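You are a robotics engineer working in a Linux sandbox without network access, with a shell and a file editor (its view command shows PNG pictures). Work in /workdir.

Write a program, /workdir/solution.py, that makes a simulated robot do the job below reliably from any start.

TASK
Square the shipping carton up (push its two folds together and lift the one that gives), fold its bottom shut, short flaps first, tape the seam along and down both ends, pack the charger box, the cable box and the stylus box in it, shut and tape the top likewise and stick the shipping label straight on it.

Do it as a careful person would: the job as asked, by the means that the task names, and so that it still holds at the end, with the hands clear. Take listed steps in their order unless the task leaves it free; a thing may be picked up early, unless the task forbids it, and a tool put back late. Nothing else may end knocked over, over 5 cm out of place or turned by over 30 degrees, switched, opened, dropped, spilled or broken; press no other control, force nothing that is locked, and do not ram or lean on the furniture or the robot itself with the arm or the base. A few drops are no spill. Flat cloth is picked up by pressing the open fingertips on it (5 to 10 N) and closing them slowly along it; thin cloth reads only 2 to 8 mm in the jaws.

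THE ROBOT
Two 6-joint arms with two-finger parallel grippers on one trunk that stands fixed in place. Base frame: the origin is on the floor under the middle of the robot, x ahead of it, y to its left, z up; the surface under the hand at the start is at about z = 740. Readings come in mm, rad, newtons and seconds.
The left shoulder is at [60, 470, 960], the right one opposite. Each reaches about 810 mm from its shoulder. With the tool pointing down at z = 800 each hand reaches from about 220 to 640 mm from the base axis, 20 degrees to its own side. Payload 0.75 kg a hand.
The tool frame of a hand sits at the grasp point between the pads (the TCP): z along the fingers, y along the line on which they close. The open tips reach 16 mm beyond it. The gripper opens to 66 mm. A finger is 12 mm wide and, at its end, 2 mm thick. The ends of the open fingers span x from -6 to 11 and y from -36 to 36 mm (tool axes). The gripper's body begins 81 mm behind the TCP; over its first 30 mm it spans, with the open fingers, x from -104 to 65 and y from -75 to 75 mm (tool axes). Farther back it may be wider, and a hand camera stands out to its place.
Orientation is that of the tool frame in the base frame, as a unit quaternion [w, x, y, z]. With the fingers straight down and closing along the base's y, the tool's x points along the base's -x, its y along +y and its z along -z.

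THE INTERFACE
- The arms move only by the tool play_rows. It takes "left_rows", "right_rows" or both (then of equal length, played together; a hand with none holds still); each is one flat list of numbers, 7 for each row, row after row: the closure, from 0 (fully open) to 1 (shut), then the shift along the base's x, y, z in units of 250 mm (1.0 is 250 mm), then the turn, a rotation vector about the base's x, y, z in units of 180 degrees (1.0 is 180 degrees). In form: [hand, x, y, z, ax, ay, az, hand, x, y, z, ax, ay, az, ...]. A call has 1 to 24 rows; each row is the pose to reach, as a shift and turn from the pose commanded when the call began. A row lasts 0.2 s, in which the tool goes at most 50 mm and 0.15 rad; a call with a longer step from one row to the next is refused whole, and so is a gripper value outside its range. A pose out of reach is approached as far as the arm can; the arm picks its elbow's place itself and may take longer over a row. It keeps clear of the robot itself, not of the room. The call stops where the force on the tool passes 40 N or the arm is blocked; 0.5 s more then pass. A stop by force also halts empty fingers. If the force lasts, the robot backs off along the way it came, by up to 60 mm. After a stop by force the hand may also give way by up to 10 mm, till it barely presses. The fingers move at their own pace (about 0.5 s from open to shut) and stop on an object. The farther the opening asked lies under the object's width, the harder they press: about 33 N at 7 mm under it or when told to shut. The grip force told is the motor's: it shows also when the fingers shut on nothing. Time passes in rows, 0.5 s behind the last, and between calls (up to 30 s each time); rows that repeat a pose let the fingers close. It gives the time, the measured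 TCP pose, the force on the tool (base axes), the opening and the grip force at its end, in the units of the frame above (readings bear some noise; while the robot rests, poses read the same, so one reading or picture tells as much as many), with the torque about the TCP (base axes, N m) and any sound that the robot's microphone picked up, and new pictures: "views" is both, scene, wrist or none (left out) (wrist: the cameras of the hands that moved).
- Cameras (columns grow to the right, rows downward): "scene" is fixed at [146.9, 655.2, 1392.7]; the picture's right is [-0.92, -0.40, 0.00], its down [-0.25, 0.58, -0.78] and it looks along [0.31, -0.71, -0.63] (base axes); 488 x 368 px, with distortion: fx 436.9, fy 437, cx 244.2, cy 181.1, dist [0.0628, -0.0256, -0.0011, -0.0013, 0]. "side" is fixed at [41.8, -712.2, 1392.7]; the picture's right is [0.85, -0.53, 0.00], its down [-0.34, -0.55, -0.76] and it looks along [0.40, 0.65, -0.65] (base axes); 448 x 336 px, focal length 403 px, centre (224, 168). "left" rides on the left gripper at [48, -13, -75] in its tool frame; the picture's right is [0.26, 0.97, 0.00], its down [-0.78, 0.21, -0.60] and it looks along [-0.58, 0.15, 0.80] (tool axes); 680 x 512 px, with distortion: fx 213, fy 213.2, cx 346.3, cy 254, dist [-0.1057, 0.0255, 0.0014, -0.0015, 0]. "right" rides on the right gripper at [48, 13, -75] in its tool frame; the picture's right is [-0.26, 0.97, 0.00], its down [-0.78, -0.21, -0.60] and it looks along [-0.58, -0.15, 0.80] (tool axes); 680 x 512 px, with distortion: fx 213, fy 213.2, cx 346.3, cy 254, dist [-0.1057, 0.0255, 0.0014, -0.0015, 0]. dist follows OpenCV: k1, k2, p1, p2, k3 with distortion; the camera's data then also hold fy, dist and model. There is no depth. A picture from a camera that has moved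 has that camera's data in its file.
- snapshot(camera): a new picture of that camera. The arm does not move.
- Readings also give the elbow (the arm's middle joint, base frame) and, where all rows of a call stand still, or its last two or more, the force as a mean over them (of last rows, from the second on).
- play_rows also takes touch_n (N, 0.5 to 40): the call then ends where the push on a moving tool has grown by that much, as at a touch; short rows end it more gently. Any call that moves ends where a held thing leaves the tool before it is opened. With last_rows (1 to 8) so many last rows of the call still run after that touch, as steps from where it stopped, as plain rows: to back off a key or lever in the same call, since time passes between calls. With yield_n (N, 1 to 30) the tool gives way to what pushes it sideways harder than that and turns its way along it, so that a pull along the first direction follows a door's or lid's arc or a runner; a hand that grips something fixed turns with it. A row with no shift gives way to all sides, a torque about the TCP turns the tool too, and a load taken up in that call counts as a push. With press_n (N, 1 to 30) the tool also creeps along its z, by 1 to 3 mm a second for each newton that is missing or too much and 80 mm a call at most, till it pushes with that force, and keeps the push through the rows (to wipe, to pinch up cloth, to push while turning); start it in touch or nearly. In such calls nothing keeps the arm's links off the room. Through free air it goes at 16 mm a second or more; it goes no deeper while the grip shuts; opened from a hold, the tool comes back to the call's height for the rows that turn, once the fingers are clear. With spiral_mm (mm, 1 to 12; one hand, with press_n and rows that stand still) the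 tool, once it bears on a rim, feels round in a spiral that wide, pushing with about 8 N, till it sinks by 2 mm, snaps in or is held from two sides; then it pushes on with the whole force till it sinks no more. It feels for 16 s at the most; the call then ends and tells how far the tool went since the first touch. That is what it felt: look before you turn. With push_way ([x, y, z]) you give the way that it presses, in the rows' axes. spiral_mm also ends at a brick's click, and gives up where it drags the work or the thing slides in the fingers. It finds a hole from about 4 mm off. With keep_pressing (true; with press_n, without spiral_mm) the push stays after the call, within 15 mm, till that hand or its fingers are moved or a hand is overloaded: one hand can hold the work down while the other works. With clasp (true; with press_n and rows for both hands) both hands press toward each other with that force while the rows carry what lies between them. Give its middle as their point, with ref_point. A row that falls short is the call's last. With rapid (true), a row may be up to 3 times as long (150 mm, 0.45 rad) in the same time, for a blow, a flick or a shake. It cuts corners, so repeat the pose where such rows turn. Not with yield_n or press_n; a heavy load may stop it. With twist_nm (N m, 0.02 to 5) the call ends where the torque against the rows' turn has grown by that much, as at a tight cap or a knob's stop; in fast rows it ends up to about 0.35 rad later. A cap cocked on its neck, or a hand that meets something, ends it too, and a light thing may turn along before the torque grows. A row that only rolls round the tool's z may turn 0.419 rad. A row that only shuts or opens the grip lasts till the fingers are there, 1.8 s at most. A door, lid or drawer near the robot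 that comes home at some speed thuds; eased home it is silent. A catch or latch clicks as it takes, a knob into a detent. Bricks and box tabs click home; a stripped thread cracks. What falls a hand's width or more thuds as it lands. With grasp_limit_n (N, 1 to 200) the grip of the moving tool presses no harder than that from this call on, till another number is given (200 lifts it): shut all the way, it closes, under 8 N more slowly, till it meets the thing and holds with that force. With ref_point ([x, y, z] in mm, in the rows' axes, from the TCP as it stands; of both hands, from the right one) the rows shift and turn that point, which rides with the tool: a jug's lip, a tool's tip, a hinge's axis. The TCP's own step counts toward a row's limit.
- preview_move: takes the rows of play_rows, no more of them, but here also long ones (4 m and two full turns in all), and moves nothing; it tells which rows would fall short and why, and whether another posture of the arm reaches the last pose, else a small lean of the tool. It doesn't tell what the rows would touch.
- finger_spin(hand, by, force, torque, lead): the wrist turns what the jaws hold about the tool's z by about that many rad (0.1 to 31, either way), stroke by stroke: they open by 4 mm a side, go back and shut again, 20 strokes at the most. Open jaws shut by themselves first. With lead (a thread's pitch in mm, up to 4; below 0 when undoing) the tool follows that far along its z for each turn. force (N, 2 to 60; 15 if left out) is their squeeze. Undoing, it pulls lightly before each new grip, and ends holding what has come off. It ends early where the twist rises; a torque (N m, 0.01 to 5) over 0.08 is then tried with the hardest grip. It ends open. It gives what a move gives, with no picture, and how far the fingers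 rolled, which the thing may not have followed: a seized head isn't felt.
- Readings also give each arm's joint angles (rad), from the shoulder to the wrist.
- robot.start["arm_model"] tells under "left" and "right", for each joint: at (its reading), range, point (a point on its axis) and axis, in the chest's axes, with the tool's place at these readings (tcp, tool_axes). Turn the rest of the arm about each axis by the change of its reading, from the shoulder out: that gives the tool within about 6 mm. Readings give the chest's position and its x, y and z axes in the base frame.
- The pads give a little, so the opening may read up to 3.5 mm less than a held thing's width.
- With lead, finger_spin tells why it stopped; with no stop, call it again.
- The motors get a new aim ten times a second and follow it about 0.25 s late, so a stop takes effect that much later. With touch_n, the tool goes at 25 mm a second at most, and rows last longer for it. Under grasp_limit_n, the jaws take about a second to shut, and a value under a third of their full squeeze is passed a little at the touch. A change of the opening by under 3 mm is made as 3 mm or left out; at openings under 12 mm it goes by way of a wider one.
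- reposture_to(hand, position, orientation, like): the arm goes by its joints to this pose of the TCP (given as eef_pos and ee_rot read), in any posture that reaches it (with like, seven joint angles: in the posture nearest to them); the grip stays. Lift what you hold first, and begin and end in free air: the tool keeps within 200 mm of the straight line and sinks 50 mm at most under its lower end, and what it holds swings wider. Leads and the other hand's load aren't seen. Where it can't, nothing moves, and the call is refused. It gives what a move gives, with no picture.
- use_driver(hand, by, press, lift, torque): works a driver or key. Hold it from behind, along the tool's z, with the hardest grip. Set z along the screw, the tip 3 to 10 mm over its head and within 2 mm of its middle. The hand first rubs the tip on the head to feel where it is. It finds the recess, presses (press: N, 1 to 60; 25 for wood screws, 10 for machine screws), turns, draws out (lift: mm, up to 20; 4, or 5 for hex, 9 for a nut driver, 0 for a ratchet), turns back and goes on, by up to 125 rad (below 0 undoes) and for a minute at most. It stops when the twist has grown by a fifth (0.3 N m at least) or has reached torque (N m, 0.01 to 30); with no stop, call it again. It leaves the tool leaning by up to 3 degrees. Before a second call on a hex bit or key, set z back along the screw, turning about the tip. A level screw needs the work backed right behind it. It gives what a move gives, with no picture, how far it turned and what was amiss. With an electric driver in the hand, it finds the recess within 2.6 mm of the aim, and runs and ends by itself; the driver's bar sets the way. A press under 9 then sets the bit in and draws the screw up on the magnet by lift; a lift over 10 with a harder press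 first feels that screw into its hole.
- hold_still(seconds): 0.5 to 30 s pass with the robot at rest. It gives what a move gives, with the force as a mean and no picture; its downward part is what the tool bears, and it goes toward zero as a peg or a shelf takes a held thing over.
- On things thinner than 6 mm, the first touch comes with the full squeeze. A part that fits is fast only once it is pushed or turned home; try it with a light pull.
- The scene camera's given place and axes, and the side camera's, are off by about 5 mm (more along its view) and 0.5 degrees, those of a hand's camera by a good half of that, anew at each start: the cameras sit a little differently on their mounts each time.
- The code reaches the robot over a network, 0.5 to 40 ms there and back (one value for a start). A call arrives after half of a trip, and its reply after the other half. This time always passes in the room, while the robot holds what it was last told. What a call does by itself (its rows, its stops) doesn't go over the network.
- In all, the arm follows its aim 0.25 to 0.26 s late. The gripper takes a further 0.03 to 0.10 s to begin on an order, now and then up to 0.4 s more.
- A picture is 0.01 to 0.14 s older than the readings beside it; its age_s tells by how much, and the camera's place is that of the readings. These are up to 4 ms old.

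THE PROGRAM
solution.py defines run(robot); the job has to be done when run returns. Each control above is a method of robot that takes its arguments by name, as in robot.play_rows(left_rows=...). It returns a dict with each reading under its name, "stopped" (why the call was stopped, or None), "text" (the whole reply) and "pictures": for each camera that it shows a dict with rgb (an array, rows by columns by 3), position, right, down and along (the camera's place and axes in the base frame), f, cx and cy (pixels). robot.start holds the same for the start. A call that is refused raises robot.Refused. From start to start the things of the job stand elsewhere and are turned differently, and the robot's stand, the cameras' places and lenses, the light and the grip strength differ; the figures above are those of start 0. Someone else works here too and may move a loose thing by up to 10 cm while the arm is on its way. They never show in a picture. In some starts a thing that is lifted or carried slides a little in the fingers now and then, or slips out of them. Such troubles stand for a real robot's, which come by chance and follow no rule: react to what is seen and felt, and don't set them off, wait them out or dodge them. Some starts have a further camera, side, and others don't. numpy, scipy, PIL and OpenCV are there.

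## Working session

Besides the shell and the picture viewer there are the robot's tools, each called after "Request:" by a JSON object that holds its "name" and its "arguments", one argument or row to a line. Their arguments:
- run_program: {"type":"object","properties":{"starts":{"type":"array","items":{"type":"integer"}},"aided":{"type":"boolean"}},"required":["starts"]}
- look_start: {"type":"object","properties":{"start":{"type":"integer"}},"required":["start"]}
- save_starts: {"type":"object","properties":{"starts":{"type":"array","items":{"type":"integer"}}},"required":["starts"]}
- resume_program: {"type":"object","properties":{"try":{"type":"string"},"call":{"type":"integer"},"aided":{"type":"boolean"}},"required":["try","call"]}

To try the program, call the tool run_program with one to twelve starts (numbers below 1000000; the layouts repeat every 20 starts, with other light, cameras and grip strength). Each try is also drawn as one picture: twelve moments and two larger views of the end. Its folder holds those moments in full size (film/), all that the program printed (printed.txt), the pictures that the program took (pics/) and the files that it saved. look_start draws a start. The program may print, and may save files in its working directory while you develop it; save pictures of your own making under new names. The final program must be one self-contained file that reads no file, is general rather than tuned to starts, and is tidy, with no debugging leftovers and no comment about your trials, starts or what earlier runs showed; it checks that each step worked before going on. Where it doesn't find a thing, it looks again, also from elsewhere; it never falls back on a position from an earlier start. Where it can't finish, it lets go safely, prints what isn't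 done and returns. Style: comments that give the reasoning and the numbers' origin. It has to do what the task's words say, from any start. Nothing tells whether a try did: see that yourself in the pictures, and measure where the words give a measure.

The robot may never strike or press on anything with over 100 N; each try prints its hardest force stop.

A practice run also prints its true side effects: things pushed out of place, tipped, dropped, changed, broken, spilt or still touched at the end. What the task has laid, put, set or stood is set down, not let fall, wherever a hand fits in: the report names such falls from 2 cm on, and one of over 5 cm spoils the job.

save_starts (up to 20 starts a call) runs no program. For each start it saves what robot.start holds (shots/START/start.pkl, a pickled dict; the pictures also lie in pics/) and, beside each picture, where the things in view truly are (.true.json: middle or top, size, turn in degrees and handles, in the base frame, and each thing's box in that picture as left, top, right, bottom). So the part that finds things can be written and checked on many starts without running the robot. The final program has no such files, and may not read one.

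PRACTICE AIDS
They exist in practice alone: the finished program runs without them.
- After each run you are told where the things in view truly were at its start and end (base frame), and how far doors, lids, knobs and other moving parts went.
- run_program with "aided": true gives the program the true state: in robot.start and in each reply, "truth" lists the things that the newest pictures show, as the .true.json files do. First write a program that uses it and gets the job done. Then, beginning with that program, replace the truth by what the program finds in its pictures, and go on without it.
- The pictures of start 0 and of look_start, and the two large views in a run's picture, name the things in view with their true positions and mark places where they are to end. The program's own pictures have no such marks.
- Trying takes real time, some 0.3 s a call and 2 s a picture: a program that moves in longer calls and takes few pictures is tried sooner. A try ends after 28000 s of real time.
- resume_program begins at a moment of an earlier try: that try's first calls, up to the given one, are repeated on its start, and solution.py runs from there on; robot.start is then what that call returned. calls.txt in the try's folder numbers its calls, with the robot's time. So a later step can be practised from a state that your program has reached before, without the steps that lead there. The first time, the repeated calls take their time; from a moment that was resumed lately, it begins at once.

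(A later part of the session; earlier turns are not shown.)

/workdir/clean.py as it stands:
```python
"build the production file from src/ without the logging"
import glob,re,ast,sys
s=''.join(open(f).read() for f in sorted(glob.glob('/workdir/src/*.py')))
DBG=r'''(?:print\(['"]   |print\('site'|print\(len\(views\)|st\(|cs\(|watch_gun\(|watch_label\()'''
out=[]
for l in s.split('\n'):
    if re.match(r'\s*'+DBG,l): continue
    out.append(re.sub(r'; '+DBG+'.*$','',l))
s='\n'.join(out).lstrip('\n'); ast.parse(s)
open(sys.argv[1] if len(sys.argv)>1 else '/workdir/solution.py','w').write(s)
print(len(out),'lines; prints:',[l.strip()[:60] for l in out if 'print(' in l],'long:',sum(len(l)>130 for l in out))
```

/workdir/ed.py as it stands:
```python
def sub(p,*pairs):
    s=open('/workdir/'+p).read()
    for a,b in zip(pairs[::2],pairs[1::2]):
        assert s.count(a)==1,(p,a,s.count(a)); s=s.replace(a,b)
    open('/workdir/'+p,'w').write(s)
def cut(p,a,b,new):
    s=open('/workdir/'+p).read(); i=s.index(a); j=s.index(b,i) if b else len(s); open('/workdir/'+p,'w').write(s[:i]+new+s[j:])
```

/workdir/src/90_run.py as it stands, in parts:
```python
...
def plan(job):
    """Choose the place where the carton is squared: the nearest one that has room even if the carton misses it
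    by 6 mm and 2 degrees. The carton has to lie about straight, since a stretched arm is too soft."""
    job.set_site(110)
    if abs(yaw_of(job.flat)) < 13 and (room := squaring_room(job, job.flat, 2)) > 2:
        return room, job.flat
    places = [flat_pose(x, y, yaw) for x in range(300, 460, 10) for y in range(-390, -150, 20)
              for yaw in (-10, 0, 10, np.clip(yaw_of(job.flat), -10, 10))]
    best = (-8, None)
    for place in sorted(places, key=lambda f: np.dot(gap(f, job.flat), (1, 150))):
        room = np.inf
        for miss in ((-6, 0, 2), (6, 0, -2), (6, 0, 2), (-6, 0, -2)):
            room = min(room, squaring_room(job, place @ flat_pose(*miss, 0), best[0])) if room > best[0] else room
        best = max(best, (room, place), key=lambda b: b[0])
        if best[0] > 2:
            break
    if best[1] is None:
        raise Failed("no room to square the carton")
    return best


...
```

Request:
{"name": "run_program", "arguments": {
  "starts": [109,129,149,108,128],
  "aided": true
}}

```text
start 109: the program ran to its end; ended at 414 s after 201 calls; force stops 0; side effects: none; picture: runs/108_start109/film.png
truly, at the start (base frame, mm): charger box middle [281.0, -63.0, 758.0], turned -86.0 degrees; shipping carton inside top [299.0, -235.0, 818.0], turned -96.0 degrees; cable box middle [536.0, -109.0, 752.0], turned -172.0 degrees; stylus box middle [287.0, 109.0, 751.0], turned 143.0 degrees; shipping label middle [423.0, 35.0, 815.0], turned -84.0 degrees; shipping carton back top flap middle [417.0, -397.0, 751.0], turned to 0.0 degrees (shut 90.0, open 0.0); shipping carton back wall middle [329.0, -388.0, 751.0], turned to 178.0 degrees (shut 90.0, open 0.0); yellow screen tablet middle [583.0, 795.0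, 771.0], turned -90.0 degrees; shipping carton back bottom flap middle [241.0, -379.0, 751.0], turned to 0.0 degrees (shut 90.0, open 0.0); leaflet middle [635.0, -385.0, 873.0], turned -94.0 degrees; shipping carton front top flap middle [432.0, -248.0, 742.0], turned to 0.0 degrees (shut 90.0, open 0.0); shipping carton left top flap middle [432.0, -212.0, 748.0], turned to 0.0 degrees (shut 90.0, open 0.0); shipping carton left wall middle [347.0, -204.0, 748.0], turned to 2.0 degrees (shut 90.0, open 0.0); shipping carton front bottom flap middle [255.0, -230.0, 742.0], turned to 0.0 degrees (shut 90.0, open 0.0); shipping carton left bottom flap middle [263.0, -196.0, 748.0], turned to 0.0 degrees (shut 90.0, open 0.0); red tape gun middle [330.0, -639.0, 769.0], turned 11.0 degrees
truly, at the end (base frame, mm): shipping carton middle [300.0, -215.0, 866.0], turned -80.0 degrees; charger box middle [296.0, 264.0, 758.0], turned 1.0 degrees; shipping carton inside top [375.0, -202.0, 911.0], turned -80.0 degrees; cable box middle [335.0, 185.0, 752.0], turned 0.0 degrees; stylus box middle [287.0, 109.0, 751.0], turned 143.0 degrees; shipping label middle [423.0, 35.0, 815.0], turned -84.0 degrees; shipping carton right bottom flap middle [396.0, -319.0, 951.0], turned to -0.0 degrees (shut 90.0, open 0.0); shipping carton left bottom flap middle [357.0, -99.0, 951.0], turned to 0.0 degrees (shut 90.0, open 0.0); shipping carton right wall middle [396.0, -319.0, 866.0], turned to 84.7 degrees (shut 90.0, open 0.0); shipping carton left wall middle [357.0, -99.0, 866.0], turned to 84.7 degrees (shut 90.0, open 0.0); shipping carton back bottom flap middle [453.0, -202.0, 955.0], turned to -0.1 degrees (shut 90.0, open 0.0); shipping carton front bottom flap middle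 [300.0, -215.0, 955.0], turned to 0.1 degrees (shut 90.0, open 0.0); label feeder middle [449.0, 38.0, 777.0], turned -84.0 degrees; shipping carton back wall middle [453.0, -202.0, 866.0], turned to 95.3 degrees (shut 90.0, open 0.0); shipping carton right top flap middle [396.0, -319.0, 782.0], turned to -0.0 degrees (shut 90.0, open 0.0); shipping carton left top flap middle [357.0, -99.0, 782.0], turned to 0.4 degrees (shut 90.0, open 0.0)
truly, parts that move: shipping carton back top flap turns from 90 (shut) to 0 (open) degrees: 0 at the start, 0 to 1.6 on the way, 1.6 at the end; shipping carton back wall turns from 90 (shut) to 0 (open) degrees: 178 at the start, 45 to 178 on the way, 95.3 at the end; shipping carton back bottom flap turns from 90 (shut) to 0 (open) degrees: 0 at the start, -1.9 to 1.8 on the way, -0.1 at the end; shipping carton front top flap turns from 90 (shut) to 0 (open) degrees: 0 at the start, 0 to 0 on the way, 0 at the end; shipping carton left top flap turns from 90 (shut) to 0 (open) degrees: 0 at the start, 0 to 0.4 on the way, 0.4 at the end; shipping carton left wall turns from 90 (shut) to 0 (open) degrees: 2 at the start, 2 to 135 on the way, 84.7 at the end; shipping carton front bottom flap turns from 90 (shut) to 0 (open) degrees: 0 at the start, 0 to 0.1 on the way, 0.1 at the end; shipping carton left bottom flap turns from 90 (shut) to 0 (open) degrees: 0 at the start, 0 to 0 on the way, 0 at the end

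start 129: the program ran to its end; ended at 413 s after 199 calls; force stops 0; side effects: none; picture: runs/108_start129/film.png
truly, at the start (base frame, mm): shipping carton middle [344.0, -239.0, 742.0], turned -96.0 degrees; charger box middle [281.0, -63.0, 758.0], turned -86.0 degrees; shipping carton inside top [299.0, -235.0, 818.0], turned -96.0 degrees; cable box middle [536.0, -109.0, 752.0], turned -172.0 degrees; stylus box middle [287.0, 109.0, 751.0], turned 143.0 degrees; shipping label middle [423.0, 35.0, 815.0], turned -84.0 degrees; label feeder middle [449.0, 38.0, 777.0], turned -84.0 degrees; shipping carton left wall middle [347.0, -204.0, 748.0], turned to 2.0 degrees (shut 90.0, open 0.0); shipping carton left bottom flap middle [263.0, -196.0, 748.0], turned to 0.0 degrees (shut 90.0, open 0.0); shipping carton front bottom flap middle [255.0, -230.0, 742.0], turned to 0.0 degrees (shut 90.0, open 0.0); shipping carton back wall middle [329.0, -388.0, 751.0], turned to 178.0 degrees (shut 90.0, open 0.0); shipping carton left top flap middle [432.0, -212.0, 748.0], turned to 0.0 degrees (shut 90.0, open 0.0); shipping carton front top flap middle [432.0, -248.0, 742.0], turned to 0.0 degrees (shut 90.0, open 0.0); shipping carton back bottom flap middle [241.0, -379.0, 751.0], turned to 0.0 degrees (shut 90.0, open 0.0); shipping carton back top flap middle [417.0, -397.0, 751.0], turned to 0.0 degrees (shut 90.0, open 0.0); shipping carton right wall middle [326.0, -423.0, 744.0], turned to 2.0 degrees (shut 90.0, open 0.0)
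truly, at the end (base frame, mm): shipping carton middle [304.0, -216.0, 866.0], turned -80.0 degrees; charger box middle [297.0, 265.0, 758.0], turned 1.0 degrees; shipping carton inside top [379.0, -202.0, 911.0], turned -80.0 degrees; cable box middle [336.0, 184.0, 752.0], turned 1.0 degrees; stylus box middle [287.0, 109.0, 751.0], turned 143.0 degrees; shipping label middle [423.0, 35.0, 815.0], turned -84.0 degrees; shipping carton right bottom flap middle [400.0, -321.0, 951.0], turned to -0.0 degrees (shut 90.0, open 0.0); shipping carton left bottom flap middle [360.0, -100.0, 951.0], turned to 0.0 degrees (shut 90.0, open 0.0); shipping carton right wall middle [401.0, -321.0, 866.0], turned to 83.3 degrees (shut 90.0, open 0.0); shipping carton left wall middle [360.0, -100.0, 866.0], turned to 83.3 degrees (shut 90.0, open 0.0); shipping carton front bottom flap middle [304.0, -216.0, 955.0], turned to 0.1 degrees (shut 90.0, open 0.0); shipping carton back bottom flap middle [457.0, -205.0, 955.0], turned to 0.4 degrees (shut 90.0, open 0.0); label feeder middle [449.0, 38.0, 777.0], turned -84.0 degrees; shipping carton back wall middle [457.0, -205.0, 866.0], turned to 96.7 degrees (shut 90.0, open 0.0); shipping carton right top flap middle [400.0, -321.0, 782.0], turned to -0.0 degrees (shut 90.0, open 0.0); shipping carton left top flap middle [360.0, -101.0, 782.0], turned to 0.4 degrees (shut 90.0, open 0.0)
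truly, parts that move: shipping carton left wall turns from 90 (shut) to 0 (open) degrees: 2 at the start, 2 to 135 on the way, 83.3 at the end; shipping carton left bottom flap turns from 90 (shut) to 0 (open) degrees: 0 at the start, 0 to 0 on the way, 0 at the end; shipping carton front bottom flap turns from 90 (shut) to 0 (open) degrees: 0 at the start, 0 to 0.1 on the way, 0.1 at the end; shipping carton back wall turns from 90 (shut) to 0 (open) degrees: 178 at the start, 45 to 178 on the way, 96.7 at the end; shipping carton left top flap turns from 90 (shut) to 0 (open) degrees: 0 at the start, 0 to 0.4 on the way, 0.4 at the end; shipping carton front top flap turns from 90 (shut) to 0 (open) degrees: 0 at the start, 0 to 0 on the way, 0 at the end; shipping carton back bottom flap turns from 90 (shut) to 0 (open) degrees: 0 at the start, -1.8 to 0.9 on the way, 0.4 at the end; shipping carton back top flap turns from 90 (shut) to 0 (open) degrees: 0 at the start, 0 to 0.7 on the way, 0.7 at the end

start 149: the program ran to its end; ended at 437 s after 212 calls; force stops 0; side effects: none; picture: runs/108_start149/film.png
truly, at the start (base frame, mm): shipping carton middle [344.0, -239.0, 742.0], turned -96.0 degrees; charger box middle [281.0, -62.0, 758.0], turned -86.0 degrees; shipping carton inside top [299.0, -235.0, 818.0], turned -96.0 degrees; cable box middle [536.0, -108.0, 752.0], turned -172.0 degrees; stylus box middle [287.0, 109.0, 751.0], turned 143.0 degrees; shipping label middle [423.0, 35.0, 815.0], turned -84.0 degrees; label feeder middle [449.0, 38.0, 777.0], turned -84.0 degrees; shipping carton left bottom flap middle [263.0, -196.0, 748.0], turned to 0.0 degrees (shut 90.0, open 0.0); shipping carton left wall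 middle [347.0, -204.0, 748.0], turned to 2.0 degrees (shut 90.0, open 0.0); shipping carton back top flap middle [418.0, -397.0, 751.0], turned to 0.0 degrees (shut 90.0, open 0.0); shipping carton back wall middle [329.0, -388.0, 751.0], turned to 178.0 degrees (shut 90.0, open 0.0); shipping carton right top flap middle [410.0, -431.0, 744.0], turned to -0.0 degrees (shut 90.0, open 0.0); shipping carton right wall middle [326.0, -423.0, 744.0], turned to 2.0 degrees (shut 90.0, open 0.0); shipping carton front bottom flap middle [255.0, -230.0, 742.0], turned to 0.0 degrees (shut 90.0, open 0.0); shipping carton back bottom flap middle [241.0, -379.0, 751.0], turned to 0.0 degrees (shut 90.0, open 0.0); shipping carton front top flap middle [432.0, -248.0, 742.0], turned to 0.0 degrees (shut 90.0, open 0.0)
truly, at the end (base frame, mm): shipping carton middle [309.0, -216.0, 866.0], turned -80.0 degrees; charger box middle [299.0, 266.0, 758.0], turned 1.0 degrees; shipping carton inside top [385.0, -202.0, 911.0], turned -80.0 degrees; cable box middle [336.0, 187.0, 752.0], turned 1.0 degrees; stylus box middle [287.0, 109.0, 751.0], turned 143.0 degrees; shipping label middle [423.0, 35.0, 815.0], turned -84.0 degrees; shipping carton right bottom flap middle [405.0, -320.0, 951.0], turned to -0.0 degrees (shut 90.0, open 0.0); shipping carton left bottom flap middle [366.0, -100.0, 951.0], turned to 0.0 degrees (shut 90.0, open 0.0); shipping carton right wall middle [405.0, -320.0, 866.0], turned to 83.9 degrees (shut 90.0, open 0.0); shipping carton left wall middle [366.0, -100.0, 866.0], turned to 83.9 degrees (shut 90.0, open 0.0); shipping carton front bottom flap middle [309.0, -216.0, 955.0], turned to 0.1 degrees (shut 90.0, open 0.0); shipping carton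 back bottom flap middle [463.0, -205.0, 955.0], turned to -0.4 degrees (shut 90.0, open 0.0); label feeder middle [449.0, 38.0, 777.0], turned -84.0 degrees; shipping carton back wall middle [462.0, -205.0, 866.0], turned to 96.1 degrees (shut 90.0, open 0.0); shipping carton right top flap middle [405.0, -320.0, 782.0], turned to -0.0 degrees (shut 90.0, open 0.0); shipping carton left top flap middle [366.0, -100.0, 782.0], turned to 0.4 degrees (shut 90.0, open 0.0)
truly, parts that move: shipping carton left bottom flap turns from 90 (shut) to 0 (open) degrees: 0 at the start, 0 to 0 on the way, 0 at the end; shipping carton left wall turns from 90 (shut) to 0 (open) degrees: 2 at the start, 2 to 135 on the way, 83.9 at the end; shipping carton back top flap turns from 90 (shut) to 0 (open) degrees: 0 at the start, 0 to 0.5 on the way, 0.5 at the end; shipping carton back wall turns from 90 (shut) to 0 (open) degrees: 178 at the start, 45 to 178 on the way, 96.1 at the end; shipping carton right top flap turns from 90 (shut) to 0 (open) degrees: -0 at the start, -0 to -0 on the way, -0 at the end; shipping carton right wall turns from 90 (shut) to 0 (open) degrees: 2 at the start, 2 to 135 on the way, 83.9 at the end; shipping carton front bottom flap turns from 90 (shut) to 0 (open) degrees: 0 at the start, 0 to 0.1 on the way, 0.1 at the end; shipping carton back bottom flap turns from 90 (shut) to 0 (open) degrees: 0 at the start, -1.9 to 0 on the way, -0.4 at the end

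start 108: the program ran to its end; ended at 324 s after 166 calls; force stops 0; side effects: none; picture: runs/108_start108/film.png
truly, at the start (base frame, mm): shipping carton middle [317.0, -161.0, 742.0], turned -65.0 degrees; charger box middle [313.0, 25.0, 758.0], turned -87.0 degrees; shipping carton inside top [277.0, -180.0, 818.0], turned -65.0 degrees; cable box middle [230.0, 209.0, 752.0], turned -72.0 degrees; stylus box middle [270.0, 110.0, 751.0], turned 10.0 degrees; shipping label middle [470.0, 54.0, 815.0], turned -70.0 degrees; leaflet middle [633.0, -243.0, 873.0], turned -88.0 degrees; shipping carton back top flap middle [461.0, -260.0, 751.0], turned to 0.0 degrees (shut 90.0, open 0.0); shipping carton back wall middle [380.0, -297.0, 751.0], turned to 178.0 degrees (shut 90.0, open 0.0); label feeder middle [494.0, 63.0, 777.0], turned -70.0 degrees; shipping carton back bottom flap middle [299.0, -335.0, 751.0], turned to 0.0 degrees (shut 90.0, open 0.0); shipping carton front top flap middle [398.0, -124.0, 742.0], turned to 0.0 degrees (shut 90.0, open 0.0); shipping carton left top flap middle [380.0, -94.0, 748.0], turned to 0.0 degrees (shut 90.0, open 0.0); shipping carton left wall middle [303.0, -129.0, 748.0], turned to 2.0 degrees (shut 90.0, open 0.0); shipping carton front bottom flap middle [237.0, -199.0, 742.0], turned to 0.0 degrees (shut 90.0, open 0.0); red tape gun middle [350.0, -584.0, 769.0], turned 32.0 degrees
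truly, at the end (base frame, mm): shipping carton middle [297.0, -212.0, 866.0], turned -80.0 degrees; charger box middle [314.0, 262.0, 758.0], turned 0.0 degrees; shipping carton inside top [373.0, -199.0, 911.0], turned -80.0 degrees; cable box middle [230.0, 209.0, 752.0], turned -72.0 degrees; stylus box middle [270.0, 110.0, 751.0], turned 10.0 degrees; shipping label middle [470.0, 54.0, 815.0], turned -70.0 degrees; shipping carton right bottom flap middle [393.0, -318.0, 951.0], turned to 0.8 degrees (shut 90.0, open 0.0); shipping carton left bottom flap middle [355.0, -98.0, 951.0], turned to -0.2 degrees (shut 90.0, open 0.0); shipping carton right wall middle [393.0, -318.0, 866.0], turned to 82.9 degrees (shut 90.0, open 0.0); shipping carton front bottom flap middle [297.0, -212.0, 955.0], turned to 0.6 degrees (shut 90.0, open 0.0); shipping carton back bottom flap middle [449.0, -204.0, 955.0], turned to 1.4 degrees (shut 90.0, open 0.0); shipping carton left wall middle [355.0, -98.0, 866.0], turned to 82.9 degrees (shut 90.0, open 0.0); shipping carton back wall middle [450.0, -204.0, 866.0], turned to 97.1 degrees (shut 90.0, open 0.0); shipping carton right top flap middle [393.0, -318.0, 782.0], turned to 0.3 degrees (shut 90.0, open 0.0); red tape gun middle [350.0, -584.0, 769.0], turned 32.0 degrees; label feeder middle [494.0, 63.0, 777.0], turned -70.0 degrees
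truly, parts that move: shipping carton back top flap turns from 90 (shut) to 0 (open) degrees: 0 at the start, 0 to 1.3 on the way, 1.2 at the end; shipping carton back wall turns from 90 (shut) to 0 (open) degrees: 178 at the start, 45 to 178 on the way, 97.1 at the end; shipping carton back bottom flap turns from 90 (shut) to 0 (open) degrees: 0 at the start, -1.9 to 1.5 on the way, 1.4 at the end; shipping carton front top flap turns from 90 (shut) to 0 (open) degrees: 0 at the start, 0 to 0.3 on the way, 0.3 at the end; shipping carton left top flap turns from 90 (shut) to 0 (open) degrees: 0 at the start, 0 to 0.4 on the way, 0.1 at the end; shipping carton left wall turns from 90 (shut) to 0 (open) degrees: 2 at the start, 2 to 135 on the way, 82.9 at the end; shipping carton front bottom flap turns from 90 (shut) to 0 (open) degrees: 0 at the start, 0 to 0.6 on the way, 0.6 at the end; shipping carton left bottom flap turns from 90 (shut) to 0 (open) degrees: 0 at the start, -0.2 to 0 on the way, -0.2 at the end

start 128: the program ran to its end; ended at 376 s after 192 calls; force stops 0; side effects: none; picture: runs/108_start128/film.png
truly, at the start (base frame, mm): shipping carton middle [317.0, -161.0, 742.0], turned -65.0 degrees; charger box middle [313.0, 25.0, 758.0], turned -87.0 degrees; shipping carton inside top [277.0, -180.0, 818.0], turned -65.0 degrees; cable box middle [230.0, 209.0, 752.0], turned -72.0 degrees; stylus box middle [270.0, 110.0, 751.0], turned 10.0 degrees; shipping label middle [470.0, 54.0, 815.0], turned -70.0 degrees; label feeder middle [494.0, 63.0, 777.0], turned -70.0 degrees; shipping carton back wall middle [380.0, -298.0, 751.0], turned to 178.0 degrees (shut 90.0, open 0.0); shipping carton back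 bottom flap middle [299.0, -335.0, 751.0], turned to 0.0 degrees (shut 90.0, open 0.0); shipping carton left top flap middle [380.0, -94.0, 748.0], turned to 0.0 degrees (shut 90.0, open 0.0); shipping carton back top flap middle [461.0, -260.0, 751.0], turned to 0.0 degrees (shut 90.0, open 0.0); shipping carton left wall middle [303.0, -129.0, 748.0], turned to 2.0 degrees (shut 90.0, open 0.0); shipping carton right wall middle [395.0, -330.0, 744.0], turned to 2.0 degrees (shut 90.0, open 0.0); shipping carton front bottom flap middle [237.0, -199.0, 742.0], turned to 0.0 degrees (shut 90.0, open 0.0); shipping carton front top flap middle [398.0, -124.0, 742.0], turned to 0.0 degrees (shut 90.0, open 0.0); shipping carton left bottom flap middle [225.0, -165.0, 748.0], turned to 0.0 degrees (shut 90.0, open 0.0)
truly, at the end (base frame, mm): shipping carton middle [301.0, -210.0, 866.0], turned -80.0 degrees; charger box middle [317.0, 264.0, 758.0], turned 0.0 degrees; shipping carton inside top [376.0, -196.0, 911.0], turned -80.0 degrees; cable box middle [230.0, 209.0, 752.0], turned -72.0 degrees; stylus box middle [270.0, 110.0, 751.0], turned 10.0 degrees; shipping label middle [470.0, 54.0, 815.0], turned -70.0 degrees; shipping carton right bottom flap middle [397.0, -316.0, 951.0], turned to 0.0 degrees (shut 90.0, open 0.0); shipping carton left bottom flap middle [358.0, -95.0, 951.0], turned to -1.0 degrees (shut 90.0, open 0.0); shipping carton right wall middle [397.0, -316.0, 866.0], turned to 82.1 degrees (shut 90.0, open 0.0); shipping carton front bottom flap middle [302.0, -210.0, 955.0], turned to 1.0 degrees (shut 90.0, open 0.0); shipping carton back bottom flap middle [454.0, -203.0, 955.0], turned to 0.0 degrees (shut 90.0, open 0.0);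 shipping carton left wall middle [358.0, -96.0, 866.0], turned to 82.1 degrees (shut 90.0, open 0.0); shipping carton back wall middle [454.0, -203.0, 866.0], turned to 97.9 degrees (shut 90.0, open 0.0); shipping carton right top flap middle [397.0, -316.0, 782.0], turned to 0.2 degrees (shut 90.0, open 0.0); red tape gun middle [349.0, -585.0, 769.0], turned 32.0 degrees; label feeder middle [494.0, 63.0, 777.0], turned -70.0 degrees
truly, parts that move: shipping carton back wall turns from 90 (shut) to 0 (open) degrees: 178 at the start, 45 to 178 on the way, 97.9 at the end; shipping carton back bottom flap turns from 90 (shut) to 0 (open) degrees: 0 at the start, -2 to 0.3 on the way, 0 at the end; shipping carton left top flap turns from 90 (shut) to 0 (open) degrees: 0 at the start, -0.3 to 0.4 on the way, -0.3 at the end; shipping carton back top flap turns from 90 (shut) to 0 (open) degrees: 0 at the start, 0 to 0.5 on the way, 0.5 at the end; shipping carton left wall turns from 90 (shut) to 0 (open) degrees: 2 at the start, 2 to 135 on the way, 82.1 at the end; shipping carton right wall turns from 90 (shut) to 0 (open) degrees: 2 at the start, 2 to 135 on the way, 82.1 at the end; shipping carton front bottom flap turns from 90 (shut) to 0 (open) degrees: 0 at the start, 0 to 1.1 on the way, 1 at the end; shipping carton front top flap turns from 90 (shut) to 0 (open) degrees: 0 at the start, 0 to 0.7 on the way, 0.7 at the end
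```

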